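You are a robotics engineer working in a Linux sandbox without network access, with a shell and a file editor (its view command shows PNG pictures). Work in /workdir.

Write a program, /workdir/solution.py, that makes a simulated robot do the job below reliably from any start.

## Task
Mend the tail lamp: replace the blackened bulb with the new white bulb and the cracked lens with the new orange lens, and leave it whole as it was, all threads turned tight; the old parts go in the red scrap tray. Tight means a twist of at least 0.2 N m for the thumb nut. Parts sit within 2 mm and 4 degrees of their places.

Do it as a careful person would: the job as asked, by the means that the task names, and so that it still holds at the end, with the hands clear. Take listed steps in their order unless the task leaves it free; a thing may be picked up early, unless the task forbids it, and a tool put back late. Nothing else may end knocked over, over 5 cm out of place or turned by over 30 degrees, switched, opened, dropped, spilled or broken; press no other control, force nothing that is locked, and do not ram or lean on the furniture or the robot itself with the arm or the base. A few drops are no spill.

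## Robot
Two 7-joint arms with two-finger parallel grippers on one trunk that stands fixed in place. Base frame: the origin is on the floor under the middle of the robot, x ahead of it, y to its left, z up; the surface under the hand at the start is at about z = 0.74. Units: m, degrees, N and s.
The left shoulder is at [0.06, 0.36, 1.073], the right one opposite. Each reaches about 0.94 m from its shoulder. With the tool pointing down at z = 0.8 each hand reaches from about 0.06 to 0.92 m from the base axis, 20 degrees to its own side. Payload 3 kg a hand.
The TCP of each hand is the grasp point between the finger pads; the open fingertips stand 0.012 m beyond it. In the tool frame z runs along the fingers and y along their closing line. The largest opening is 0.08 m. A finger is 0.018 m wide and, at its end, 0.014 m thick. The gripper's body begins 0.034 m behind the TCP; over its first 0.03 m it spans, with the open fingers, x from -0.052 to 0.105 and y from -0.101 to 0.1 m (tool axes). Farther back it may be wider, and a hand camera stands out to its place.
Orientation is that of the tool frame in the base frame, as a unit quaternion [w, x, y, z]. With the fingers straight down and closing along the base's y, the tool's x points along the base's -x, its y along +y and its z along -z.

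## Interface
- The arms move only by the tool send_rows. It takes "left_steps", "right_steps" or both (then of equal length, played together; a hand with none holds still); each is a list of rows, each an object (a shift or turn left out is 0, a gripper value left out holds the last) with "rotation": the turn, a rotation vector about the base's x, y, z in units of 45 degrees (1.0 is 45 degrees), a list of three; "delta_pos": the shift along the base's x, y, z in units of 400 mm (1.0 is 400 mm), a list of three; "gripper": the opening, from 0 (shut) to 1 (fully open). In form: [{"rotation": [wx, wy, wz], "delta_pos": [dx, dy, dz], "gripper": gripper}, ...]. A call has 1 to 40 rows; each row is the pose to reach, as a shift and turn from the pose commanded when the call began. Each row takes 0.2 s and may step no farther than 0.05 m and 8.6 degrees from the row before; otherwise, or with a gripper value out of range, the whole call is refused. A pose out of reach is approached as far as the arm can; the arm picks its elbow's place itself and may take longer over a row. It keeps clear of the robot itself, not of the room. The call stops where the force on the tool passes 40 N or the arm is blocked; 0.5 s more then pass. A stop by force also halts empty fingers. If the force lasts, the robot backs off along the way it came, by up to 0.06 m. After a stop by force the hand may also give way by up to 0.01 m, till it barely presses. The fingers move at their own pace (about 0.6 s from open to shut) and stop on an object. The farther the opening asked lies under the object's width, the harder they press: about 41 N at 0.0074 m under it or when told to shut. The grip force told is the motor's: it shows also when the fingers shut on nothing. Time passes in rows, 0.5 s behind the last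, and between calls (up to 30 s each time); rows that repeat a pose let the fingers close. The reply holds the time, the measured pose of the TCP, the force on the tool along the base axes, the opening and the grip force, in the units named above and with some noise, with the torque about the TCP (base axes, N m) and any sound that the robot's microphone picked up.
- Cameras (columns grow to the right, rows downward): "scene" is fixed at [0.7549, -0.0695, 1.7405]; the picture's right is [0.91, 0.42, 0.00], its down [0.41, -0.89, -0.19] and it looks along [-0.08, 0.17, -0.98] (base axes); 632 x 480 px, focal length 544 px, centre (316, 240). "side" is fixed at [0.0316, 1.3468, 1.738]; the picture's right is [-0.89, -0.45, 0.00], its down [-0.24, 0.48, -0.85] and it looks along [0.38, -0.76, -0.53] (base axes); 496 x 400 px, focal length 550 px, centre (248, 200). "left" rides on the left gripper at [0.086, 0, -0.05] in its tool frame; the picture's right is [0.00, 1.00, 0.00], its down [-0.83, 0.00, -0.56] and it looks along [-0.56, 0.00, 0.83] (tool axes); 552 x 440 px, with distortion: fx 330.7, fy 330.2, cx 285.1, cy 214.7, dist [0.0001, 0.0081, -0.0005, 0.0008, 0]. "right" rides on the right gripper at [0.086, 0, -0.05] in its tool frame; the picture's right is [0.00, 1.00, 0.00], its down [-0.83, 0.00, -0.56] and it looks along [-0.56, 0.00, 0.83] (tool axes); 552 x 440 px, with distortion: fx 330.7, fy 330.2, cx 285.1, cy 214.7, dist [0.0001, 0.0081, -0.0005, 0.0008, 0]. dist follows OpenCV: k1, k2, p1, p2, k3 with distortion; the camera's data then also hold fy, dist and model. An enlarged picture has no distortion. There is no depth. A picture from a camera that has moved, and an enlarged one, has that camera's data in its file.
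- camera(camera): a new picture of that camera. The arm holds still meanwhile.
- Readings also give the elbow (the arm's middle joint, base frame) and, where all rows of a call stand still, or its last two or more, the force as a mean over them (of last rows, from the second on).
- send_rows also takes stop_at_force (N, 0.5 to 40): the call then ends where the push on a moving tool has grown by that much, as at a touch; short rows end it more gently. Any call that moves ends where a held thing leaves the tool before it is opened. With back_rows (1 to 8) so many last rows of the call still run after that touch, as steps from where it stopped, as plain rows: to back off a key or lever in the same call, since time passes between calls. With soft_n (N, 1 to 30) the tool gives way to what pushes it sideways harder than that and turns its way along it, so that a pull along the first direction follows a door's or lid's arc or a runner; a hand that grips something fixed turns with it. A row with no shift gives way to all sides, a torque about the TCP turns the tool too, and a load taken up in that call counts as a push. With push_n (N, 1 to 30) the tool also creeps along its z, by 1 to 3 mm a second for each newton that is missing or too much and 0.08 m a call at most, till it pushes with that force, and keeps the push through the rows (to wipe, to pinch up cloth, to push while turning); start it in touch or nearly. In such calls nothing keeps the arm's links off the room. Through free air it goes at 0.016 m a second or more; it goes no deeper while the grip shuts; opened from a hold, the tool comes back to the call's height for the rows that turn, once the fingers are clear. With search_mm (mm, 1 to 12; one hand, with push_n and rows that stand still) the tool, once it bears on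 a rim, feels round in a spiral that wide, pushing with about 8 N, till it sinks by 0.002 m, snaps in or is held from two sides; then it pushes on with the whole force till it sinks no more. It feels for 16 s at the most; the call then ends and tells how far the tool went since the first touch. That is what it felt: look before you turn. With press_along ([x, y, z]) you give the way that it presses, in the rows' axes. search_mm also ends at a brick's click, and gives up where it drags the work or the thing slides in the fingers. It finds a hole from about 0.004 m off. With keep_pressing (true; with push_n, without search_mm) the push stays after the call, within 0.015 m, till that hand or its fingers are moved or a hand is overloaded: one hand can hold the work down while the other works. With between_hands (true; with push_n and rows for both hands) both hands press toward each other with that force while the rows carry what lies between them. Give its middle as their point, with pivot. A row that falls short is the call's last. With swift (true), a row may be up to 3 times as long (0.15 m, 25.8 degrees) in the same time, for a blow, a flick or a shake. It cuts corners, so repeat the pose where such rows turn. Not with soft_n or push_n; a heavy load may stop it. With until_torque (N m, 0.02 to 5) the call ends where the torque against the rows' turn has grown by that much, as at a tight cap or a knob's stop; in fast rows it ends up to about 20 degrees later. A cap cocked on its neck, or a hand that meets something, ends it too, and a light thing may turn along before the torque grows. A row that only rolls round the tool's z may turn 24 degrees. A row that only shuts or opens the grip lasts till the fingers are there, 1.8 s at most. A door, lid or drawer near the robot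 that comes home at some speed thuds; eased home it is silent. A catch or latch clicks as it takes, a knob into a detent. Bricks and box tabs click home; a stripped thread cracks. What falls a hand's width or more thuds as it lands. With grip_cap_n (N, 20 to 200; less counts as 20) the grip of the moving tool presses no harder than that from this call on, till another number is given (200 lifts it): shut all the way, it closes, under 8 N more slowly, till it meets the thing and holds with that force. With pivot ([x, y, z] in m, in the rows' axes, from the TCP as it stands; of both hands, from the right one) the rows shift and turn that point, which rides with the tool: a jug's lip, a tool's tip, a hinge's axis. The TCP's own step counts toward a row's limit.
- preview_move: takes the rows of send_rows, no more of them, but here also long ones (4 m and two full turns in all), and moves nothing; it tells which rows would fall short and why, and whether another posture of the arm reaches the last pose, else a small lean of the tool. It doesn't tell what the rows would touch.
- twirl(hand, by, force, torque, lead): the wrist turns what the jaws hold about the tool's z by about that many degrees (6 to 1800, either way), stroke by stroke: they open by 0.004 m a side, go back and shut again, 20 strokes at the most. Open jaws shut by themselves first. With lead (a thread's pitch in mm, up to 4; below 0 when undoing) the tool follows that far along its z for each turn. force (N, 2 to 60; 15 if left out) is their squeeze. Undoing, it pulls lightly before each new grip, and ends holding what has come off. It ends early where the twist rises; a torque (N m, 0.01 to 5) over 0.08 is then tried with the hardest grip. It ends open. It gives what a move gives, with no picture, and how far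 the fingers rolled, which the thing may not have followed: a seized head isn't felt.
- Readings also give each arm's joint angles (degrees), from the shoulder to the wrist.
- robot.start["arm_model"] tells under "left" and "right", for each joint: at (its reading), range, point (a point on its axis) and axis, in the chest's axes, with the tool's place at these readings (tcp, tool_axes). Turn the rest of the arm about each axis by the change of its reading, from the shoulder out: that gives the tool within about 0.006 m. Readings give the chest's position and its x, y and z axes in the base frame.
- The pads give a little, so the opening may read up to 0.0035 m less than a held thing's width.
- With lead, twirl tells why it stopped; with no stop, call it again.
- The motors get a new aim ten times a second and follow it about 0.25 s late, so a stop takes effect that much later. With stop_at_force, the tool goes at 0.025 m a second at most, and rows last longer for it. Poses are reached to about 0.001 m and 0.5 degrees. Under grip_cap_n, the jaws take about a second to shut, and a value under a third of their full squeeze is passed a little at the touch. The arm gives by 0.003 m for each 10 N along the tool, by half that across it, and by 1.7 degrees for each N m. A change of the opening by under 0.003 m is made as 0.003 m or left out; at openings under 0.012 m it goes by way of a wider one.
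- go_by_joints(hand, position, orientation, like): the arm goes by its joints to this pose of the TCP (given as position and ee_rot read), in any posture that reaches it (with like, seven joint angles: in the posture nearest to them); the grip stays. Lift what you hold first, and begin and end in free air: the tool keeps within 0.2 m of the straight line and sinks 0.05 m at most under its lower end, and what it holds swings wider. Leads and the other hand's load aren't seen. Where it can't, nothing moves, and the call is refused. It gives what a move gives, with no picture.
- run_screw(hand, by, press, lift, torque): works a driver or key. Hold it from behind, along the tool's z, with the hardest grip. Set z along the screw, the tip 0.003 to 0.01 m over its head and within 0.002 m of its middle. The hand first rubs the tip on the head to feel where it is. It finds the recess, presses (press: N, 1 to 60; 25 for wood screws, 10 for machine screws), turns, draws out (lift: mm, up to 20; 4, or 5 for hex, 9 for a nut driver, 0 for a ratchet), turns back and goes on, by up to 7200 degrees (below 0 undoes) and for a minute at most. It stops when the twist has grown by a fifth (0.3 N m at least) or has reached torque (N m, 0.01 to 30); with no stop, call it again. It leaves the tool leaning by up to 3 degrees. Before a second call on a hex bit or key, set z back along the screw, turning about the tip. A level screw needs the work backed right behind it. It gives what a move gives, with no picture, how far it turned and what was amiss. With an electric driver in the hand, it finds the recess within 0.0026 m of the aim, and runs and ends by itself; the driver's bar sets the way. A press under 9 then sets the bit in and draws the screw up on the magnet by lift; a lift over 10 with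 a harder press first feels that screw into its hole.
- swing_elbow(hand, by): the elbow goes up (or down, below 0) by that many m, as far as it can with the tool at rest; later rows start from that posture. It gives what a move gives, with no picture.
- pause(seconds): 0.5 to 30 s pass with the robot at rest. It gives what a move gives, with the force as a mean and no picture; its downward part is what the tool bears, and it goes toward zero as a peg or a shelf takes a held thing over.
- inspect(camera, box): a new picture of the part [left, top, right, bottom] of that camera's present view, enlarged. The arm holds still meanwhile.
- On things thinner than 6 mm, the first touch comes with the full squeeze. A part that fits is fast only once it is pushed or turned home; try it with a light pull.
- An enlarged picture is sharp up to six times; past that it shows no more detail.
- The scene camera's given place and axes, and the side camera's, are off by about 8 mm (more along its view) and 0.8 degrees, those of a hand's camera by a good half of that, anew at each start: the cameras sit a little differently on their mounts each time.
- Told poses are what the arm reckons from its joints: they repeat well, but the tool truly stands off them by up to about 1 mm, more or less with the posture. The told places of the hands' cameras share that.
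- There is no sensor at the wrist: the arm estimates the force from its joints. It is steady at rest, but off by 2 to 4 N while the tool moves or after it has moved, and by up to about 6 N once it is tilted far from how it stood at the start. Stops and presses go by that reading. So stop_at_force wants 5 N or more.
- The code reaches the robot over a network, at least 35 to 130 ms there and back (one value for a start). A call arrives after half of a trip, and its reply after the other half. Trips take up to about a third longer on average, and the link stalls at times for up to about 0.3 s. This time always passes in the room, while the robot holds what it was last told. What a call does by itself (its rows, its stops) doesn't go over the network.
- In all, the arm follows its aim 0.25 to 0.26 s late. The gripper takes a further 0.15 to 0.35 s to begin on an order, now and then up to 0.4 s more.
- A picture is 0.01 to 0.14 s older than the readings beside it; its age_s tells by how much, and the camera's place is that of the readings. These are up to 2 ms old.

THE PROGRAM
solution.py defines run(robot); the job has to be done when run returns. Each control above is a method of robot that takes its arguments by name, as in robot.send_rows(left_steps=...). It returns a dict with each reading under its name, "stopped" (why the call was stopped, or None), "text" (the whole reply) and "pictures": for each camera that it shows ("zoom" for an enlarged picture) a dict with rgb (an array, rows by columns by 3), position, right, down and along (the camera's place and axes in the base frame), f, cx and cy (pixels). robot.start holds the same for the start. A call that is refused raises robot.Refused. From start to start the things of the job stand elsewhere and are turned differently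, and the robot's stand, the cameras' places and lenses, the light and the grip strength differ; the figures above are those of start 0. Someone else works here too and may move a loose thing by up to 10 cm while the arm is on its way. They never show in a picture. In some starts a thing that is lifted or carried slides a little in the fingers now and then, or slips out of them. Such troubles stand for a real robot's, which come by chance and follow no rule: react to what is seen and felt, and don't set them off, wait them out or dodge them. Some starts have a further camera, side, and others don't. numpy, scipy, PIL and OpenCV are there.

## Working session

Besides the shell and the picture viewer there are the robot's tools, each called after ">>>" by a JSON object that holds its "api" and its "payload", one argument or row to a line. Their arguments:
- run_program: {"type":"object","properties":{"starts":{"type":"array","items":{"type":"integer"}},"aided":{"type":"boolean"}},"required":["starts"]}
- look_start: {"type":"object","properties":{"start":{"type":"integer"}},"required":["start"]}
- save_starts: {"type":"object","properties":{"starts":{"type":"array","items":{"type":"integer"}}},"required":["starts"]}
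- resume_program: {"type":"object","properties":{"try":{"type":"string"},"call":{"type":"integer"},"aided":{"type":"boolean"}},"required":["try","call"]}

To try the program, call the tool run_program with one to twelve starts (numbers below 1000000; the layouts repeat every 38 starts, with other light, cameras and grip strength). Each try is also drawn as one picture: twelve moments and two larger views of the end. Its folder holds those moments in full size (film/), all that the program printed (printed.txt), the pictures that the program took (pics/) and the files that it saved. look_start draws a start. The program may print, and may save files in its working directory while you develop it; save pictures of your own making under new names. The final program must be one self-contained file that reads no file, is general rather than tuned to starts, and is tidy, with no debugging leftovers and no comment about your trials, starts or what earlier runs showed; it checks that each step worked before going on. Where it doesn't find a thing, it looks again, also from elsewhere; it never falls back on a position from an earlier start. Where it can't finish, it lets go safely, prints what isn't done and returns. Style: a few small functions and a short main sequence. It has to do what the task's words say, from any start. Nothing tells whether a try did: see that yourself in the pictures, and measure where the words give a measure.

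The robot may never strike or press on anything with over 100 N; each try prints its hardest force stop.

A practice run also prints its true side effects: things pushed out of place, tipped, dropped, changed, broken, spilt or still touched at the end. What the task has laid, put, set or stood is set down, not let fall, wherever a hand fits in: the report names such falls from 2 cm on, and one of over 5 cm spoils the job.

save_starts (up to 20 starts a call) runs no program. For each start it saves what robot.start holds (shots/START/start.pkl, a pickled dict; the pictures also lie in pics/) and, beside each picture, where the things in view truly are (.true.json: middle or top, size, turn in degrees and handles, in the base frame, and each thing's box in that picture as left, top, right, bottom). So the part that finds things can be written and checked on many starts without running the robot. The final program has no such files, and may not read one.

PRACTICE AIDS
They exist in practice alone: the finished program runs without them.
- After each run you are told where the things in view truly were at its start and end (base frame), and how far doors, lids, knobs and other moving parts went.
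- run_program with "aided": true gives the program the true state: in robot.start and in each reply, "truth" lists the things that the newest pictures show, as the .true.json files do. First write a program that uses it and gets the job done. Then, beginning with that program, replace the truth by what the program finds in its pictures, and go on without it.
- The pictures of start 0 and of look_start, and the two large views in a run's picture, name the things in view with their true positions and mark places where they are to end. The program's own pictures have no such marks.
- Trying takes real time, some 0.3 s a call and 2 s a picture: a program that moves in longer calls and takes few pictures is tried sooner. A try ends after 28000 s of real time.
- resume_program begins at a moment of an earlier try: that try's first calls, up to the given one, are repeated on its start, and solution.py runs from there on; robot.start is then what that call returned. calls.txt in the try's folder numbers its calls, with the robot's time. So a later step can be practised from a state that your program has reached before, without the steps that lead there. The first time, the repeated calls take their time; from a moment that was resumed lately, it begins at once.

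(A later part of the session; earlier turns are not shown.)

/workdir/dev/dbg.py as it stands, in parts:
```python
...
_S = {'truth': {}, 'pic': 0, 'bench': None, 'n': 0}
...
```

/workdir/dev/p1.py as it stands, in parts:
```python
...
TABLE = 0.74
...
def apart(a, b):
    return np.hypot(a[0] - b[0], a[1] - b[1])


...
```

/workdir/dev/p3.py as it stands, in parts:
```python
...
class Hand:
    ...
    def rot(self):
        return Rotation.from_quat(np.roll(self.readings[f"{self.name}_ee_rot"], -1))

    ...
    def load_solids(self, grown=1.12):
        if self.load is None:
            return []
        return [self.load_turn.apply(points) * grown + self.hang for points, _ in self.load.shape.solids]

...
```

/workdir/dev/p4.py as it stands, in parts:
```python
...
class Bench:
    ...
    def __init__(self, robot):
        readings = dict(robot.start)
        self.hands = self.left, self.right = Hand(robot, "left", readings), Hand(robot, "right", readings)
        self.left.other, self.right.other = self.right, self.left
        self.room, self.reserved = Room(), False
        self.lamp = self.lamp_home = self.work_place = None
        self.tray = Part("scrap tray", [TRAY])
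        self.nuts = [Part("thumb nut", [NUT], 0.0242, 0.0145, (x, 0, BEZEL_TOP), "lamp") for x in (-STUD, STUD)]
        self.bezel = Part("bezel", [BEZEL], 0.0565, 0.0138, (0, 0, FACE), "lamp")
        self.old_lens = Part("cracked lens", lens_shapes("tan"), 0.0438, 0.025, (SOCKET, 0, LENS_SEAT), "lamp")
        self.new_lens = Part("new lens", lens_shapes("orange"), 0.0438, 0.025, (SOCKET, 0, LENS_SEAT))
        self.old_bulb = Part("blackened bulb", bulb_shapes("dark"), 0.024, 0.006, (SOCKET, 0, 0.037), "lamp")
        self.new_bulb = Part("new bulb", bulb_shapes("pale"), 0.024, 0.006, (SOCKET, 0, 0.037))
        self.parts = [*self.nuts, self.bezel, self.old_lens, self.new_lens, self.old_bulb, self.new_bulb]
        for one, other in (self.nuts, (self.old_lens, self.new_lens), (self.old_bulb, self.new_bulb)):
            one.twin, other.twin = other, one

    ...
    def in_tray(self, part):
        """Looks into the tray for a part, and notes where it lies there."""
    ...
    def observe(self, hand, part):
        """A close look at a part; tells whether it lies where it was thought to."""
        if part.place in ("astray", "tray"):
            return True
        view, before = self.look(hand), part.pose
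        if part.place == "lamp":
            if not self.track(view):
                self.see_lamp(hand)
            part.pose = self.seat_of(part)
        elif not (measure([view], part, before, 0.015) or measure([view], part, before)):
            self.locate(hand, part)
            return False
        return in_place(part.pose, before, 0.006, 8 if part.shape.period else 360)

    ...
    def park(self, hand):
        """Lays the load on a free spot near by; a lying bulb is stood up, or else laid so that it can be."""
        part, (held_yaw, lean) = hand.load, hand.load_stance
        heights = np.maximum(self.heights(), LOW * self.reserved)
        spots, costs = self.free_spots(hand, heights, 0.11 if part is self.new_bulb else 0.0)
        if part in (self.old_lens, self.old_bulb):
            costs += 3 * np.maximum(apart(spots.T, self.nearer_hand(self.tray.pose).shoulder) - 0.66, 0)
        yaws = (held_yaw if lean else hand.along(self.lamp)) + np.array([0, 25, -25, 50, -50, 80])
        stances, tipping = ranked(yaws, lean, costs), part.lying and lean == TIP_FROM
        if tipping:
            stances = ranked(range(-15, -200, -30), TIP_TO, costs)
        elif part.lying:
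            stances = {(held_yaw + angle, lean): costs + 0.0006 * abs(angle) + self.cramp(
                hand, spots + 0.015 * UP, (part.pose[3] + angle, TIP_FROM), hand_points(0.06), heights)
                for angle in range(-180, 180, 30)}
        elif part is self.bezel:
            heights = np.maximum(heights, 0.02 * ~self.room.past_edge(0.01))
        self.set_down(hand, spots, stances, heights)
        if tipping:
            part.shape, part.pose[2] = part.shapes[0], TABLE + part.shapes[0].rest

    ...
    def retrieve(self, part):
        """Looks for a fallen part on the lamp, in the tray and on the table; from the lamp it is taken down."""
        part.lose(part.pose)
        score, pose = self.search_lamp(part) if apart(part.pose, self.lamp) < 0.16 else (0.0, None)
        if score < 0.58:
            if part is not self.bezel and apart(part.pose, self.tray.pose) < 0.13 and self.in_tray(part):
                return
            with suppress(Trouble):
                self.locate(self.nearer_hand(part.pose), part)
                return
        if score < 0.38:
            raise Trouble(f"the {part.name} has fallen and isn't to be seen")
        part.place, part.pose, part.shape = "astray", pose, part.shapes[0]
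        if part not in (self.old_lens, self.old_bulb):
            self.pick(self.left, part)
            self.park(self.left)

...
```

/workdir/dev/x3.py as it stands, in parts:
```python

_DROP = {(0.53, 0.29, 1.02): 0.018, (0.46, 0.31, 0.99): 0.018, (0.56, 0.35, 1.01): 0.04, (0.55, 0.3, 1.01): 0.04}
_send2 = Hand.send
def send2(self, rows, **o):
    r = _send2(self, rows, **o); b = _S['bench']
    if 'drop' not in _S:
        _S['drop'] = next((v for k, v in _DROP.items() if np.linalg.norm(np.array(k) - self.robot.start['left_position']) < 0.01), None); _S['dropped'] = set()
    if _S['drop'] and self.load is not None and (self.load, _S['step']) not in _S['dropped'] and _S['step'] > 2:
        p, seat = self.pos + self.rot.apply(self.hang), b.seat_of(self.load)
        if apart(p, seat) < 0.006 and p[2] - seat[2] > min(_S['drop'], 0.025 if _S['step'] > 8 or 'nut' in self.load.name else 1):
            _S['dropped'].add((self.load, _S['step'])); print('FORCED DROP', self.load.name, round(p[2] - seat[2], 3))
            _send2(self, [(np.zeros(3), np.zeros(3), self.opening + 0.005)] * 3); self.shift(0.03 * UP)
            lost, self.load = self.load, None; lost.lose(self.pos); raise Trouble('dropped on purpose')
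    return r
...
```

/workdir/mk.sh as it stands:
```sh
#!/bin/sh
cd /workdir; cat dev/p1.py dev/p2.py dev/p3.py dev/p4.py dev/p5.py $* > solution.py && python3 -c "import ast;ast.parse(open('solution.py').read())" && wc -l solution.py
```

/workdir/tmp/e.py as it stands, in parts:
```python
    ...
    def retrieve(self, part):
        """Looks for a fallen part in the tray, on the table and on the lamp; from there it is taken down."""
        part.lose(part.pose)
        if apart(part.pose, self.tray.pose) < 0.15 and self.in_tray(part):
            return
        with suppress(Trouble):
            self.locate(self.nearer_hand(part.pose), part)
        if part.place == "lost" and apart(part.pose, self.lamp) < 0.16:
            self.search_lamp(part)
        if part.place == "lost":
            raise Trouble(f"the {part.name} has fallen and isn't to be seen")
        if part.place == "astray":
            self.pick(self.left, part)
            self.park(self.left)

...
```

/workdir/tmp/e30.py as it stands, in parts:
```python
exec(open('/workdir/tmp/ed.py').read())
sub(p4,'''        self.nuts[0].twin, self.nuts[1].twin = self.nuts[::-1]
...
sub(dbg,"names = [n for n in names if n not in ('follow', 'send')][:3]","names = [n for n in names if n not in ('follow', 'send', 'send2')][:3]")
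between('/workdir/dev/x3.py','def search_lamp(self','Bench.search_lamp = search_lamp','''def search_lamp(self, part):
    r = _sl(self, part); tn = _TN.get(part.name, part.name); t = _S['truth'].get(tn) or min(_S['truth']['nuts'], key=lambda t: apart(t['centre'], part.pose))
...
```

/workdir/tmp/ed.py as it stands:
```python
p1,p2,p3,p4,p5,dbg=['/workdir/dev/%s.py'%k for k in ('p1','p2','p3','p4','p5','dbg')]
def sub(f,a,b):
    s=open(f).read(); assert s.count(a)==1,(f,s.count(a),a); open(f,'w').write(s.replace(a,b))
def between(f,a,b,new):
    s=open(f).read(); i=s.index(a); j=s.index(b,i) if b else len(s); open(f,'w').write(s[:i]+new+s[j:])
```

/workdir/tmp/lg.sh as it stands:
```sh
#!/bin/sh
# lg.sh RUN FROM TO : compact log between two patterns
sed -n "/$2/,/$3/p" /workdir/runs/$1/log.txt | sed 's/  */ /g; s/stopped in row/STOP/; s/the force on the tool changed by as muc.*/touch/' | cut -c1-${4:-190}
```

```bash
cd /workdir && cat > tmp/e31.py <<'E'
exec(open('/workdir/tmp/ed.py').read())
sub(p4,'''        self.parts = [*self.nuts, self.bezel, self.old_lens, self.new_lens, self.old_bulb, self.new_bulb]
''','''        self.parts = [*self.nuts, self.bezel, self.old_lens, self.new_lens, self.old_bulb, self.new_bulb]
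        self.old_parts = self.old_lens, self.old_bulb
''')
sub(p4,"if part is not self.bezel and apart(part.pose, self.tray.pose) < 0.13 and self.in_tray(part):","if part in self.old_parts and apart(part.pose, self.tray.pose) < 0.15 and self.in_tray(part):")
sub(p4,"if part not in (self.old_lens, self.old_bulb):","if part not in self.old_parts:")
sub(p4,"if part in (self.old_lens, self.old_bulb):","if part in self.old_parts:")
sub(p4,'''if part.place in ("astray", "tray"):''','''if part.place == "astray":''')
x3='/workdir/dev/x3.py'
sub(x3,"(0.55, 0.3, 1.01): 0.04}","(0.55, 0.3, 1.01): 0.04, (0.4695, 0.399, 1.0519): -1, (0.4527, 0.3201, 1.043): -1}")
sub(x3,'''        if apart(p, seat) < 0.006 and p[2]''','''        low = (self.pos + self.rot.apply(np.vstack(self.load_solids(1.0))))[:, 2].min() - TABLE
        if (0.015 < low < 0.034 and apart(p, seat) > 0.05) if _S['drop'] < 0 else apart(p, seat) < 0.006 and p[2]''')
E
python3 tmp/e31.py && ./mk.sh dev/dbg.py dev/x3.py && cat dev/x3.py | head -16
```

```text
1482 solution.py

_DROP = {(0.53, 0.29, 1.02): 0.018, (0.46, 0.31, 0.99): 0.018, (0.56, 0.35, 1.01): 0.04, (0.55, 0.3, 1.01): 0.04, (0.4695, 0.399, 1.0519): -1, (0.4527, 0.3201, 1.043): -1}
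_send2 = Hand.send
def send2(self, rows, **o):
    r = _send2(self, rows, **o); b = _S['bench']
    if 'drop' not in _S:
        _S['drop'] = next((v for k, v in _DROP.items() if np.linalg.norm(np.array(k) - self.robot.start['left_position']) < 0.01), None); _S['dropped'] = set()
    if _S['drop'] and self.load is not None and (self.load, _S['step']) not in _S['dropped'] and _S['step'] > 2:
        p, seat = self.pos + self.rot.apply(self.hang), b.seat_of(self.load)
        low = (self.pos + self.rot.apply(np.vstack(self.load_solids(1.0))))[:, 2].min() - TABLE
        if (0.015 < low < 0.034 and apart(p, seat) > 0.05) if _S['drop'] < 0 else apart(p, seat) < 0.006 and p[2] - seat[2] > min(_S['drop'], 0.025 if _S['step'] > 8 or 'nut' in self.load.name else 1):
            _S['dropped'].add((self.load, _S['step'])); print('FORCED DROP', self.load.name, round(p[2] - seat[2], 3))
            _send2(self, [(np.zeros(3), np.zeros(3), self.opening + 0.005)] * 3); self.shift(0.03 * UP)
            lost, self.load = self.load, None; lost.lose(self.pos); raise Trouble('dropped on purpose')
    return r
Hand.send = send2
```

>>> {"api": "run_program", "payload": {
  "starts": [0,1,3,4,7,9,14,16,19,20,21,22],
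  "aided": true
}}

```text
start 0: the program ran to its end; ended at 696 s after 350 calls; force stops 0; side effects: none; picture: runs/028_start0/film.png
truly, at the start (base frame, m): tail lamp body middle [0.711, 0.13, 0.766], turned -76.0 degrees; orange lens middle [0.578, 0.418, 0.76], turned 21.0 degrees; red lens middle [0.711, 0.13, 0.782], turned -76.0 degrees; white lens middle [0.726, 0.07, 0.782], turned -76.0 degrees; chrome bezel middle [0.711, 0.13, 0.773], turned -76.0 degrees; white bulb middle [0.54, 0.19, 0.751], turned -178.0 degrees; thumb nut middle [0.685, 0.233, 0.786], turned -76.0 degrees; thumb nut middle [0.737, 0.028, 0.786], turned -76.0 degrees; cracked lens middle [0.696, 0.191, 0.782], turned -76.0 degrees; red scrap tray inside top [0.72, -0.155, 0.744], turned -90.0 degrees; red scrap tray middle [0.72, -0.155, 0.755], turned -90.0 degrees; drilled block middle [0.74, 0.435, 0.749], turned -90.0 degrees
truly, at the end (base frame, m): tail lamp body middle [0.649, 0.084, 0.766], turned -74.0 degrees; orange lens middle [0.578, 0.418, 0.76], turned 21.0 degrees; red lens middle [0.649, 0.083, 0.782], turned -73.0 degrees; white lens middle [0.666, 0.024, 0.782], turned -74.0 degrees; chrome bezel middle [0.69, 0.282, 0.745], turned -74.0 degrees; white bulb middle [0.516, 0.295, 0.751], turned -59.0 degrees; thumb nut middle [0.615, 0.281, 0.747], turned -77.0 degrees; thumb nut middle [0.511, -0.049, 0.747], turned -76.0 degrees; blackened bulb middle [0.632, 0.143, 0.769], turned -82.0 degrees; cracked lens middle [0.717, -0.17, 0.764], turned 0.0 degrees; red scrap tray inside top [0.72, -0.155, 0.744], turned -90.0 degrees; drilled block middle [0.74, 0.435, 0.749], turned -90.0 degrees
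FORCED DROP thumb nut 0.03
Trying to undo a thumb nut: dropped on purpose
FORCED DROP thumb nut 0.029
Trying to undo a thumb nut: dropped on purpose
FORCED DROP bezel 0.02
Trying to take off the bezel: dropped on purpose
FORCED DROP cracked lens 0.021
Trying to scrap the cracked lens: dropped on purpose
FORCED DROP blackened bulb 0.02
Trying to scrap the blackened bulb: dropped on purpose
Trying to scrap the blackened bulb: the blackened bulb isn't to be seen
Trying to scrap the blackened bulb: the right hand finds no room or doesn't reach
Trying to scrap the blackened bulb: the right hand finds no room or doesn't reach
Trying to scrap the blackened bulb: the right hand finds no room or doesn't reach
Trying to scrap the blackened bulb: the right hand finds no room or doesn't reach
Trying to scrap the blackened bulb: the right hand finds no room or doesn't reach
Not done: scrap the blackened bulb; fit the new bulb; fit the new lens; put the bezel back; screw a thumb nut tight; screw a thumb nut tight; put the lamp back

start 1: the program ran to its end; ended at 285 s after 142 calls; force stops 1, the hardest at 45 N; side effects: none; picture: runs/028_start1/film.png
truly, at the start (base frame, m): tail lamp body middle [0.643, 0.118, 0.766], turned -106.0 degrees; orange lens middle [0.529, 0.319, 0.76], turned 11.0 degrees; red lens middle [0.643, 0.118, 0.782], turned -106.0 degrees; white lens middle [0.626, 0.058, 0.782], turned -106.0 degrees; chrome bezel middle [0.643, 0.118, 0.773], turned -106.0 degrees; white bulb middle [0.632, 0.356, 0.751], turned -73.0 degrees; thumb nut middle [0.672, 0.22, 0.786], turned -106.0 degrees; thumb nut middle [0.614, 0.016, 0.786], turned -106.0 degrees; cracked lens middle [0.66, 0.177, 0.782], turned -106.0 degrees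; red scrap tray inside top [0.67, -0.155, 0.744], turned -90.0 degrees; drilled block middle [0.69, 0.435, 0.749], turned -90.0 degrees; red scrap tray middle [0.67, -0.155, 0.755], turned -90.0 degrees
truly, at the end (base frame, m): tail lamp body middle [0.531, 0.013, 0.769], turned 51.0 degrees; orange lens middle [0.563, -0.043, 0.76], turned 17.0 degrees; red lens middle [0.53, 0.014, 0.785], turned 52.0 degrees; white lens middle [0.57, 0.062, 0.785], turned 50.0 degrees; chrome bezel middle [0.531, 0.014, 0.777], turned 50.0 degrees; white bulb middle [0.613, 0.546, 0.751], turned -16.0 degrees; thumb nut middle [0.462, -0.067, 0.794], turned -123.0 degrees; thumb nut middle [0.597, 0.096, 0.789], turned 51.0 degrees; cracked lens middle [0.491, -0.033, 0.785], turned 55.0 degrees; red scrap tray inside top [0.67, -0.155, 0.744], turned -90.0 degrees; drilled block middle [0.726, 0.431, 0.749], turned -87.0 degrees
FORCED DROP thumb nut 0.03
Trying to undo a thumb nut: dropped on purpose
Trying to undo a thumb nut: something is in the way of the thumb nut
Trying to undo a thumb nut: something is in the way of the thumb nut
Trying to undo a thumb nut: something is in the way of the thumb nut
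Trying to undo a thumb nut: something is in the way of the thumb nut
Trying to undo a thumb nut: something is in the way of the thumb nut
Trying to undo a thumb nut: something is in the way of the thumb nut
Trying to clear the hands: something is in the way of the thumb nut
Trying to clear the hands: something is in the way of the thumb nut
Trying to clear the hands: something is in the way of the thumb nut
Trying to clear the hands: something is in the way of the thumb nut
Trying to clear the hands: the thumb nut slipped out of the fingers
Not done: undo a thumb nut; undo a thumb nut; take off the bezel; scrap the cracked lens; loosen the blackened bulb; scrap the blackened bulb; fit the new bulb; fit the new lens; put the bezel back; screw a thumb nut tight; screw a thumb nut tight; put the lamp back

start 3: the program ran to its end; ended at 1136 s after 618 calls; force stops 0; side effects: none; picture: runs/028_start3/film.png
truly, at the start (base frame, m): tail lamp body middle [0.631, 0.151, 0.766], turned -152.0 degrees; orange lens middle [0.744, 0.328, 0.76], turned 5.0 degrees; red lens middle [0.631, 0.151, 0.782], turned -152.0 degrees; white lens middle [0.576, 0.122, 0.782], turned -152.0 degrees; chrome bezel middle [0.631, 0.151, 0.773], turned -152.0 degrees; white bulb middle [0.534, 0.477, 0.751], turned -25.0 degrees; thumb nut middle [0.725, 0.2, 0.786], turned -152.0 degrees; thumb nut middle [0.537, 0.101, 0.786], turned -152.0 degrees; cracked lens middle [0.686, 0.179, 0.782], turned -152.0 degrees; red scrap tray inside top [0.62, -0.105, 0.744], turned -90.0 degrees; red scrap tray middle [0.62, -0.105, 0.755], turned -90.0 degrees; drilled block middle [0.64, 0.485, 0.749], turned -90.0 degrees; tail lamp leaflet middle [0.908,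 0.175, 0.873], turned -84.0 degrees
truly, at the end (base frame, m): tail lamp body middle [0.557, 0.127, 0.766], turned -117.0 degrees; orange lens middle [0.585, 0.183, 0.782], turned -105.0 degrees; red lens middle [0.557, 0.128, 0.782], turned -115.0 degrees; white lens middle [0.528, 0.073, 0.785], turned -115.0 degrees; chrome bezel middle [0.551, 0.13, 0.794], turned -115.0 degrees; white bulb middle [0.586, 0.182, 0.768], turned 72.0 degrees; thumb nut middle [0.616, 0.326, 0.747], turned -162.0 degrees; thumb nut middle [0.435, -0.08, 0.747], turned -135.0 degrees; blackened bulb middle [0.614, -0.062, 0.766], turned -90.0 degrees; cracked lens middle [0.62, -0.121, 0.764], turned 2.0 degrees; red scrap tray inside top [0.62, -0.105, 0.744], turned -90.0 degrees; drilled block middle [0.64, 0.485, 0.749], turned -90.0 degrees
FORCED DROP thumb nut 0.03
Trying to undo a thumb nut: dropped on purpose
FORCED DROP thumb nut 0.029
Trying to undo a thumb nut: dropped on purpose
FORCED DROP bezel 0.044
Trying to take off the bezel: dropped on purpose
FORCED DROP cracked lens 0.044
Trying to scrap the cracked lens: dropped on purpose
FORCED DROP blackened bulb 0.044
Trying to scrap the blackened bulb: dropped on purpose
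FORCED DROP new bulb 0.067
Trying to fit the new bulb: dropped on purpose
FORCED DROP new lens 0.053
Trying to fit the new lens: dropped on purpose
FORCED DROP bezel 0.044
Trying to put the bezel back: dropped on purpose
Trying to put the bezel back: the fingers didn't close on the bezel
Trying to put the bezel back: the fingers didn't close on the bezel
Trying to put the bezel back: the fingers didn't close on the bezel
Trying to put the bezel back: the fingers didn't close on the bezel
Trying to put the bezel back: the hand met something on its way to the bezel
Trying to put the bezel back: the fingers didn't close on the bezel
Not done: put the bezel back; screw a thumb nut tight; screw a thumb nut tight; put the lamp back

start 4: the program ran to its end; ended at 1205 s after 671 calls; force stops 0; side effects: none; picture: runs/028_start4/film.png
truly, at the start (base frame, m): tail lamp body middle [0.531, 0.089, 0.766], turned -81.0 degrees; orange lens middle [0.677, 0.112, 0.76], turned -179.0 degrees; red lens middle [0.531, 0.089, 0.782], turned -81.0 degrees; white lens middle [0.54, 0.027, 0.782], turned -81.0 degrees; chrome bezel middle [0.531, 0.089, 0.773], turned -81.0 degrees; white bulb middle [0.705, 0.293, 0.751], turned 113.0 degrees; thumb nut middle [0.515, 0.193, 0.786], turned -81.0 degrees; thumb nut middle [0.547, -0.016, 0.786], turned -81.0 degrees; cracked lens middle [0.521, 0.15, 0.782], turned -81.0 degrees; red scrap tray inside top [0.67, -0.155, 0.744], turned -90.0 degrees; red scrap tray middle [0.67, -0.155, 0.755], turned -90.0 degrees; drilled block middle [0.69, 0.435, 0.749], turned -90.0 degrees
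truly, at the end (base frame, m): tail lamp body middle [0.526, 0.087, 0.766], turned -82.0 degrees; orange lens middle [0.515, 0.148, 0.783], turned -136.0 degrees; red lens middle [0.525, 0.086, 0.782], turned -88.0 degrees; white lens middle [0.536, 0.025, 0.782], turned -87.0 degrees; chrome bezel middle [0.534, 0.088, 0.792], turned -80.0 degrees; white bulb middle [0.517, 0.148, 0.768], turned -68.0 degrees; thumb nut middle [0.481, 0.281, 0.747], turned -84.0 degrees; thumb nut middle [0.465, -0.125, 0.747], turned -84.0 degrees; blackened bulb middle [0.694, -0.116, 0.766], turned -94.0 degrees; cracked lens middle [0.677, -0.198, 0.764], turned -3.0 degrees; red scrap tray inside top [0.672, -0.154, 0.744], turned -91.0 degrees; drilled block middle [0.69, 0.435, 0.749], turned -90.0 degrees
FORCED DROP thumb nut 0.03
Trying to undo a thumb nut: dropped on purpose
Trying to undo a thumb nut: the thumb nut doesn't come off
FORCED DROP thumb nut 0.031
Trying to undo a thumb nut: dropped on purpose
FORCED DROP bezel 0.045
Trying to take off the bezel: dropped on purpose
FORCED DROP cracked lens 0.044
Trying to scrap the cracked lens: dropped on purpose
FORCED DROP blackened bulb 0.044
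Trying to scrap the blackened bulb: dropped on purpose
FORCED DROP new bulb 0.068
Trying to fit the new bulb: dropped on purpose
FORCED DROP new lens 0.056
Trying to fit the new lens: dropped on purpose
FORCED DROP bezel 0.043
Trying to put the bezel back: dropped on purpose
Trying to put the bezel back: the fingers didn't close on the bezel
Trying to put the bezel back: the hand met something on its way to the bezel
Trying to put the bezel back: the fingers didn't close on the bezel
Trying to put the bezel back: the hand met something on its way to the bezel
Trying to put the bezel back: the hand met something on its way to the bezel
Trying to put the bezel back: the hand met something on its way to the bezel
Not done: put the bezel back; screw a thumb nut tight; screw a thumb nut tight; put the lamp back

start 7: the program ran to its end; ended at 1210 s after 548 calls; force stops 0; side effects: none; picture: runs/028_start7/film.png
truly, at the start (base frame, m): tail lamp body middle [0.541, 0.177, 0.766], turned -153.0 degrees; orange lens middle [0.456, 0.345, 0.76], turned -86.0 degrees; red lens middle [0.541, 0.177, 0.782], turned -153.0 degrees; white lens middle [0.486, 0.149, 0.782], turned -153.0 degrees; chrome bezel middle [0.541, 0.177, 0.773], turned -153.0 degrees; white bulb middle [0.495, 0.448, 0.751], turned -111.0 degrees; thumb nut middle [0.635, 0.226, 0.786], turned -153.0 degrees; thumb nut middle [0.446, 0.128, 0.786], turned -153.0 degrees; cracked lens middle [0.596, 0.206, 0.782], turned -153.0 degrees; red scrap tray inside top [0.62, -0.155, 0.744], turned -90.0 degrees; drilled block middle [0.64, 0.435, 0.749], turned -90.0 degrees; red scrap tray middle [0.62, -0.155, 0.755], turned -90.0 degrees
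truly, at the end (base frame, m): tail lamp body middle [0.532, 0.156, 0.766], turned -113.0 degrees; orange lens middle [0.556, 0.214, 0.782], turned -101.0 degrees; red lens middle [0.532, 0.156, 0.782], turned 167.0 degrees; white lens middle [0.508, 0.1, 0.782], turned 142.0 degrees; chrome bezel middle [0.5, 0.447, 0.745], turned -114.0 degrees; white bulb middle [0.556, 0.213, 0.768], turned -58.0 degrees; thumb nut middle [0.555, 0.37, 0.747], turned -101.0 degrees; thumb nut middle [0.419, -0.096, 0.747], turned -107.0 degrees; blackened bulb middle [0.636, -0.11, 0.766], turned -92.0 degrees; cracked lens middle [0.622, -0.169, 0.764], turned 1.0 degrees; red scrap tray inside top [0.62, -0.155, 0.744], turned -90.0 degrees; drilled block middle [0.64, 0.435, 0.749], turned -90.0 degrees
FORCED DROP bezel -0.019
Trying to take off the bezel: dropped on purpose
FORCED DROP new bulb 0.001
Trying to fit the new bulb: dropped on purpose
FORCED DROP new lens 0.003
Trying to fit the new lens: dropped on purpose
Trying to put the bezel back: the bezel doesn't go down over the studs
FORCED DROP bezel -0.02
Trying to put the bezel back: dropped on purpose
Trying to put the bezel back: the bezel doesn't go down over the studs
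Trying to put the bezel back: the bezel doesn't go down over the studs
Trying to put the bezel back: the bezel doesn't go down over the studs
Trying to put the bezel back: the bezel doesn't go down over the studs
Trying to put the bezel back: the bezel doesn't go down over the studs
FORCED DROP bezel -0.019
Trying to clear the hands: dropped on purpose
Not done: put the bezel back; screw a thumb nut tight; screw a thumb nut tight; put the lamp back

start 9: the program ran to its end; ended at 1109 s after 568 calls; force stops 0; side effects: none; picture: runs/028_start9/film.png
truly, at the start (base frame, m): tail lamp body middle [0.639, 0.144, 0.766], turned -83.0 degrees; orange lens middle [0.492, 0.248, 0.76], turned -142.0 degrees; red lens middle [0.639, 0.144, 0.782], turned -83.0 degrees; white lens middle [0.647, 0.082, 0.782], turned -83.0 degrees; chrome bezel middle [0.639, 0.144, 0.773], turned -83.0 degrees; white bulb middle [0.753, 0.231, 0.751], turned 73.0 degrees; thumb nut middle [0.625, 0.249, 0.786], turned -83.0 degrees; thumb nut middle [0.652, 0.039, 0.786], turned -83.0 degrees; cracked lens middle [0.631, 0.205, 0.782], turned -83.0 degrees; red scrap tray inside top [0.67, -0.155, 0.744], turned -90.0 degrees; red scrap tray middle [0.67, -0.155, 0.755], turned -90.0 degrees; drilled block middle [0.69, 0.435, 0.749], turned -90.0 degrees
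truly, at the end (base frame, m): tail lamp body middle [0.637, 0.142, 0.766], turned -83.0 degrees; orange lens middle [0.629, 0.203, 0.782], turned 175.0 degrees; red lens middle [0.637, 0.142, 0.782], turned -95.0 degrees; white lens middle [0.645, 0.081, 0.782], turned -94.0 degrees; chrome bezel middle [0.637, 0.142, 0.773], turned -83.0 degrees; white bulb middle [0.629, 0.204, 0.768], turned -122.0 degrees; thumb nut middle [0.624, 0.247, 0.786], turned 158.0 degrees; thumb nut middle [0.65, 0.037, 0.786], turned -118.0 degrees; blackened bulb middle [0.661, -0.111, 0.766], turned -92.0 degrees; cracked lens middle [0.67, -0.17, 0.764], turned 5.0 degrees; red scrap tray inside top [0.67, -0.155, 0.744], turned -90.0 degrees; drilled block middle [0.69, 0.435, 0.749], turned -90.0 degrees
FORCED DROP bezel -0.02
Trying to take off the bezel: dropped on purpose
FORCED DROP new bulb 0.001
Trying to fit the new bulb: dropped on purpose
FORCED DROP new lens 0.003
Trying to fit the new lens: dropped on purpose
FORCED DROP thumb nut -0.013
Trying to screw a thumb nut tight: dropped on purpose
FORCED DROP thumb nut -0.013
Trying to screw a thumb nut tight: dropped on purpose
The tail lamp is mended.

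start 14: the program ran to its end; ended at 1094 s after 516 calls; force stops 0; side effects: none; picture: runs/028_start14/film.png
truly, at the start (base frame, m): tail lamp body middle [0.705, 0.01, 0.766], turned -118.0 degrees; orange lens middle [0.658, 0.223, 0.76], turned -112.0 degrees; red lens middle [0.705, 0.01, 0.782], turned -118.0 degrees; white lens middle [0.676, -0.045, 0.782], turned -118.0 degrees; chrome bezel middle [0.705, 0.01, 0.773], turned -118.0 degrees; white bulb middle [0.538, 0.136, 0.751], turned -131.0 degrees; thumb nut middle [0.756, 0.103, 0.786], turned -118.0 degrees; thumb nut middle [0.655, -0.083, 0.786], turned -118.0 degrees; cracked lens middle [0.735, 0.064, 0.782], turned -118.0 degrees; red scrap tray inside top [0.72, -0.255, 0.744], turned -90.0 degrees; red scrap tray middle [0.72, -0.255, 0.755], turned -90.0 degrees; drilled block middle [0.74, 0.335, 0.749], turned -90.0 degrees
truly, at the end (base frame, m): tail lamp body middle [0.702, 0.008, 0.766], turned -118.0 degrees; orange lens middle [0.731, 0.063, 0.782], turned -126.0 degrees; red lens middle [0.702, 0.008, 0.782], turned -127.0 degrees; white lens middle [0.673, -0.047, 0.782], turned -127.0 degrees; chrome bezel middle [0.701, 0.008, 0.773], turned -119.0 degrees; white bulb middle [0.731, 0.063, 0.768], turned -35.0 degrees; thumb nut middle [0.752, 0.102, 0.786], turned 133.0 degrees; thumb nut middle [0.652, -0.085, 0.786], turned 78.0 degrees; blackened bulb middle [0.703, -0.3, 0.766], turned -89.0 degrees; cracked lens middle [0.721, -0.24, 0.764], turned 0.0 degrees; red scrap tray inside top [0.72, -0.255, 0.744], turned -90.0 degrees
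Trying to put the bezel back: the bezel has slid in the fingers
Trying to screw a thumb nut tight: the thumb nut slipped out of the fingers
The tail lamp is mended.

start 16: the program ran to its end; ended at 1011 s after 475 calls; force stops 0; side effects: none; picture: runs/028_start16/film.png
truly, at the start (base frame, m): tail lamp body middle [0.745, 0.054, 0.766], turned -66.0 degrees; orange lens middle [0.602, 0.271, 0.76], turned 162.0 degrees; red lens middle [0.745, 0.054, 0.782], turned -66.0 degrees; white lens middle [0.77, -0.003, 0.782], turned -66.0 degrees; chrome bezel middle [0.745, 0.054, 0.773], turned -66.0 degrees; white bulb middle [0.535, 0.413, 0.751], turned -82.0 degrees; thumb nut middle [0.702, 0.15, 0.786], turned -66.0 degrees; thumb nut middle [0.788, -0.043, 0.786], turned -66.0 degrees; cracked lens middle [0.72, 0.11, 0.782], turned -66.0 degrees; red scrap tray inside top [0.72, -0.205, 0.744], turned -90.0 degrees; red scrap tray middle [0.72, -0.205, 0.755], turned -90.0 degrees
truly, at the end (base frame, m): tail lamp body middle [0.744, 0.054, 0.766], turned -66.0 degrees; orange lens middle [0.719, 0.111, 0.782], turned 163.0 degrees; red lens middle [0.744, 0.053, 0.782], turned -66.0 degrees; white lens middle [0.77, -0.003, 0.782], turned -66.0 degrees; chrome bezel middle [0.743, 0.054, 0.773], turned -66.0 degrees; white bulb middle [0.719, 0.11, 0.768], turned -88.0 degrees; thumb nut middle [0.701, 0.15, 0.786], turned 159.0 degrees; thumb nut middle [0.788, -0.043, 0.786], turned -145.0 degrees; blackened bulb middle [0.726, -0.16, 0.766], turned -87.0 degrees; cracked lens middle [0.718, -0.221, 0.764], turned 1.0 degrees; red scrap tray inside top [0.72, -0.205, 0.744], turned -90.0 degrees; drilled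 block middle [0.74, 0.385, 0.749], turned -90.0 degrees
The tail lamp is mended.

start 19: the program ran to its end; ended at 1039 s after 503 calls; force stops 0; side effects: none; picture: runs/028_start19/film.png
truly, at the start (base frame, m): tail lamp body middle [0.715, 0.007, 0.766], turned -65.0 degrees; orange lens middle [0.549, 0.044, 0.76], turned -142.0 degrees; red lens middle [0.715, 0.007, 0.782], turned -65.0 degrees; white lens middle [0.742, -0.049, 0.782], turned -65.0 degrees; chrome bezel middle [0.715, 0.007, 0.773], turned -65.0 degrees; white bulb middle [0.593, 0.325, 0.751], turned 7.0 degrees; thumb nut middle [0.67, 0.103, 0.786], turned -65.0 degrees; thumb nut middle [0.76, -0.089, 0.786], turned -65.0 degrees; cracked lens middle [0.689, 0.063, 0.782], turned -65.0 degrees; red scrap tray inside top [0.67, -0.255, 0.744], turned -90.0 degrees; red scrap tray middle [0.67, -0.255, 0.755], turned -90.0 degrees; drilled block middle [0.69, 0.335, 0.749], turned -90.0 degrees
truly, at the end (base frame, m): tail lamp body middle [0.716, 0.007, 0.766], turned -65.0 degrees; orange lens middle [0.691, 0.064, 0.782], turned 171.0 degrees; red lens middle [0.716, 0.007, 0.782], turned -66.0 degrees; white lens middle [0.742, -0.049, 0.782], turned -66.0 degrees; chrome bezel middle [0.716, 0.007, 0.773], turned -66.0 degrees; white bulb middle [0.69, 0.064, 0.768], turned -34.0 degrees; thumb nut middle [0.672, 0.104, 0.786], turned 111.0 degrees; thumb nut middle [0.76, -0.089, 0.786], turned 177.0 degrees; blackened bulb middle [0.662, -0.3, 0.766], turned -89.0 degrees; cracked lens middle [0.669, -0.241, 0.764], turned 1.0 degrees; red scrap tray inside top [0.67, -0.255, 0.744], turned -90.0 degrees; drilled block middle [0.69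, 0.335, 0.749], turned -90.0 degrees; red scrap tray middle [0.67, -0.255, 0.755], turned -90.0 degrees
Trying to fit the new bulb: the hand met something on its way to the new bulb
The tail lamp is mended.

start 20: the program ran to its end; ended at 1013 s after 451 calls; force stops 0; side effects: none; picture: runs/028_start20/film.png
truly, at the start (base frame, m): tail lamp body middle [0.72, 0.082, 0.766], turned -4.0 degrees; orange lens middle [0.782, 0.249, 0.76], turned -168.0 degrees; red lens middle [0.72, 0.082, 0.782], turned -4.0 degrees; white lens middle [0.782, 0.077, 0.782], turned -4.0 degrees; chrome bezel middle [0.72, 0.082, 0.773], turned -4.0 degrees; white bulb middle [0.641, 0.265, 0.751], turned 99.0 degrees; thumb nut middle [0.614, 0.09, 0.786], turned -4.0 degrees; thumb nut middle [0.826, 0.074, 0.786], turned -4.0 degrees; cracked lens middle [0.658, 0.087, 0.782], turned -4.0 degrees; red scrap tray inside top [0.77, -0.155, 0.744], turned -90.0 degrees; drilled block middle [0.79, 0.435, 0.749], turned -90.0 degrees; red scrap tray middle [0.77, -0.155, 0.755], turned -90.0 degrees
truly, at the end (base frame, m): tail lamp body middle [0.72, 0.083, 0.766], turned -5.0 degrees; orange lens middle [0.659, 0.088, 0.782], turned -107.0 degrees; red lens middle [0.721, 0.082, 0.782], turned -17.0 degrees; white lens middle [0.782, 0.077, 0.782], turned -15.0 degrees; chrome bezel middle [0.721, 0.082, 0.773], turned -5.0 degrees; white bulb middle [0.659, 0.088, 0.768], turned -1.0 degrees; thumb nut middle [0.615, 0.092, 0.786], turned 36.0 degrees; thumb nut middle [0.826, 0.073, 0.786], turned -127.0 degrees; blackened bulb middle [0.77, -0.111, 0.766], turned -90.0 degrees; cracked lens middle [0.769, -0.172, 0.764], turned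 0.0 degrees; red scrap tray inside top [0.77, -0.155, 0.744], turned -90.0 degrees
The tail lamp is mended.

start 21: the program ran to its end; ended at 1068 s after 498 calls; force stops 0; side effects: none; picture: runs/028_start21/film.png
truly, at the start (base frame, m): tail lamp body middle [0.751, 0.0, 0.766], turned -136.0 degrees; orange lens middle [0.611, 0.2, 0.76], turned 108.0 degrees; red lens middle [0.751, 0.0, 0.782], turned -136.0 degrees; white lens middle [0.706, -0.043, 0.782], turned -136.0 degrees; chrome bezel middle [0.751, 0.0, 0.773], turned -136.0 degrees; white bulb middle [0.747, 0.149, 0.751], turned -125.0 degrees; thumb nut middle [0.827, 0.074, 0.786], turned -136.0 degrees; thumb nut middle [0.674, -0.073, 0.786], turned -136.0 degrees; cracked lens middle [0.795, 0.043, 0.782], turned -136.0 degrees; red scrap tray inside top [0.72, -0.255, 0.744], turned -90.0 degrees; red scrap tray middle [0.72, -0.255, 0.755], turned -90.0 degrees; drilled block middle [0.74, 0.335, 0.749], turned -90.0 degrees
truly, at the end (base frame, m): tail lamp body middle [0.748, -0.001, 0.766], turned -136.0 degrees; orange lens middle [0.793, 0.042, 0.782], turned 87.0 degrees; red lens middle [0.748, -0.002, 0.782], turned -135.0 degrees; white lens middle [0.704, -0.045, 0.782], turned -136.0 degrees; chrome bezel middle [0.748, -0.001, 0.773], turned -136.0 degrees; white bulb middle [0.793, 0.042, 0.768], turned -171.0 degrees; thumb nut middle [0.824, 0.072, 0.786], turned 94.0 degrees; thumb nut middle [0.672, -0.075, 0.786], turned -143.0 degrees; blackened bulb middle [0.711, -0.299, 0.766], turned -90.0 degrees; cracked lens middle [0.718, -0.24, 0.764], turned 1.0 degrees; red scrap tray inside top [0.72, -0.255, 0.744], turned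 -90.0 degrees
The tail lamp is mended.

start 22: the program ran to its end; ended at 1023 s after 463 calls; force stops 0; side effects: none; picture: runs/028_start22/film.png
truly, at the start (base frame, m): tail lamp body middle [0.703, 0.143, 0.766], turned -114.0 degrees; orange lens middle [0.689, 0.482, 0.76], turned -156.0 degrees; red lens middle [0.703, 0.143, 0.782], turned -114.0 degrees; white lens middle [0.678, 0.086, 0.782], turned -114.0 degrees; chrome bezel middle [0.703, 0.143, 0.773], turned -114.0 degrees; white bulb middle [0.843, 0.285, 0.751], turned -24.0 degrees; thumb nut middle [0.746, 0.24, 0.786], turned -114.0 degrees; thumb nut middle [0.66, 0.046, 0.786], turned -114.0 degrees; cracked lens middle [0.728, 0.2, 0.782], turned -114.0 degrees; red scrap tray inside top [0.77, -0.155, 0.744], turned -90.0 degrees; drilled block middle [0.79, 0.435, 0.749], turned -90.0 degrees; red scrap tray middle [0.77, -0.155, 0.755], turned -90.0 degrees
truly, at the end (base frame, m): tail lamp body middle [0.699, 0.139, 0.766], turned -114.0 degrees; orange lens middle [0.723, 0.197, 0.782], turned -149.0 degrees; red lens middle [0.698, 0.139, 0.782], turned -126.0 degrees; white lens middle [0.674, 0.083, 0.782], turned -126.0 degrees; chrome bezel middle [0.699, 0.14, 0.773], turned -114.0 degrees; white bulb middle [0.724, 0.196, 0.768], turned -134.0 degrees; thumb nut middle [0.741, 0.236, 0.786], turned 140.0 degrees; thumb nut middle [0.656, 0.042, 0.786], turned -161.0 degrees; blackened bulb middle [0.754, -0.11, 0.766], turned -93.0 degrees; cracked lens middle [0.77, -0.171, 0.764], turned 0.0 degrees; red scrap tray inside top [0.77, -0.155, 0.744], turned -90.0 degrees
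The tail lamp is mended.
```

```bash
cd /workdir && tmp/lg.sh 028_start1 "FORCED DROP" "something is in the way" 200 | head -50
```

```text
FORCED DROP thumb nut 0.03
 203.2 #78 l shift<unscrew<attempt [0.6423 0.1939 0.8228] [-106. -0.2] F [-1.4, -2.1, 0.0] Tz -0.17 w 0.0283 j3 32 
 204.2 #79 l shift<shift [0.6422 0.1941 0.8525] [-105.8 -0.1] F [-0.5, -0.7, -1.1] Tz -0.07 w 0.0283 j3 34 
Trying to undo a thumb nut: dropped on purpose
 205.0 #80 r grip<let_go<free_hands [ 0.4 -0.4201 1.0402] [ 0.1 -0. ] F [0.1, 1.1, -0.1] Tz 0.06 w 0.08 j3 -5 
 206.2 #81 l grip<let_go<free_hands [0.6423 0.1938 0.8525] [-106. -0.2] F [-0.3, -0.3, -0.8] Tz -0.04 w 0.0443 j3 34 
 207.1 #82 l shift<back_off<free_hands [0.6418 0.1939 0.8984] [-106. -0.2] F [-0.4, -0.6, -2.7] Tz -0.11 w 0.0443 j3 37 
SEARCHED thumb nut (np.float64(0.921875), array([ 0.6404, 0.1942, 0.7841, -106.0778, 0. , 0. ])) seat [0.6416 0.1938 0.778 ] true [0.642, 0.194, 0.792] -125.0 0
 212.7 plan reach_for [0.6404 0.1942 0.7986] -106.1 0.0
 220.0 #91 l go<lower [0.6408 0.1935 0.8007] [-106.1 0. ] F [0.2, -0.9, -0.1] Tz 0.25 w 0.0412 j3 31 
 222.4 #93 l grip<clasp<pick [0.6405 0.1942 0.7991] [-106.3 -0.3] F [0.6, -0.9, -1.3] Tz 0.12 w 0.0233 j3 30 
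 224.2 #94 l shift<pick<retrieve [0.6401 0.1938 0.8187] [-106.3 -0.5] F [-1.0, -3.7, -6.9] Tz -0.3 w 0.0233 j3 32 
 224.9 #95 l shift<pick<retrieve [0.6399 0.194 0.8434] [-106.2 -0.1] F [-1.8, -2.5, -9.9] Tz 0.0 w 0.0233 j3 34 
 224.9 plan set_down [0.645 0.2951 0.755 ] -106.1 0.0
 227.7 #97 l go<set_down [0.6448 0.2953 0.8001] [-106.1 -0. ] F [-1.5, -0.7, -6.8] Tz -0.11 w 0.0231 j3 30 STOP 1 (left hand): touch
Trying to undo a thumb nut: something is in the way of the thumb nut
```

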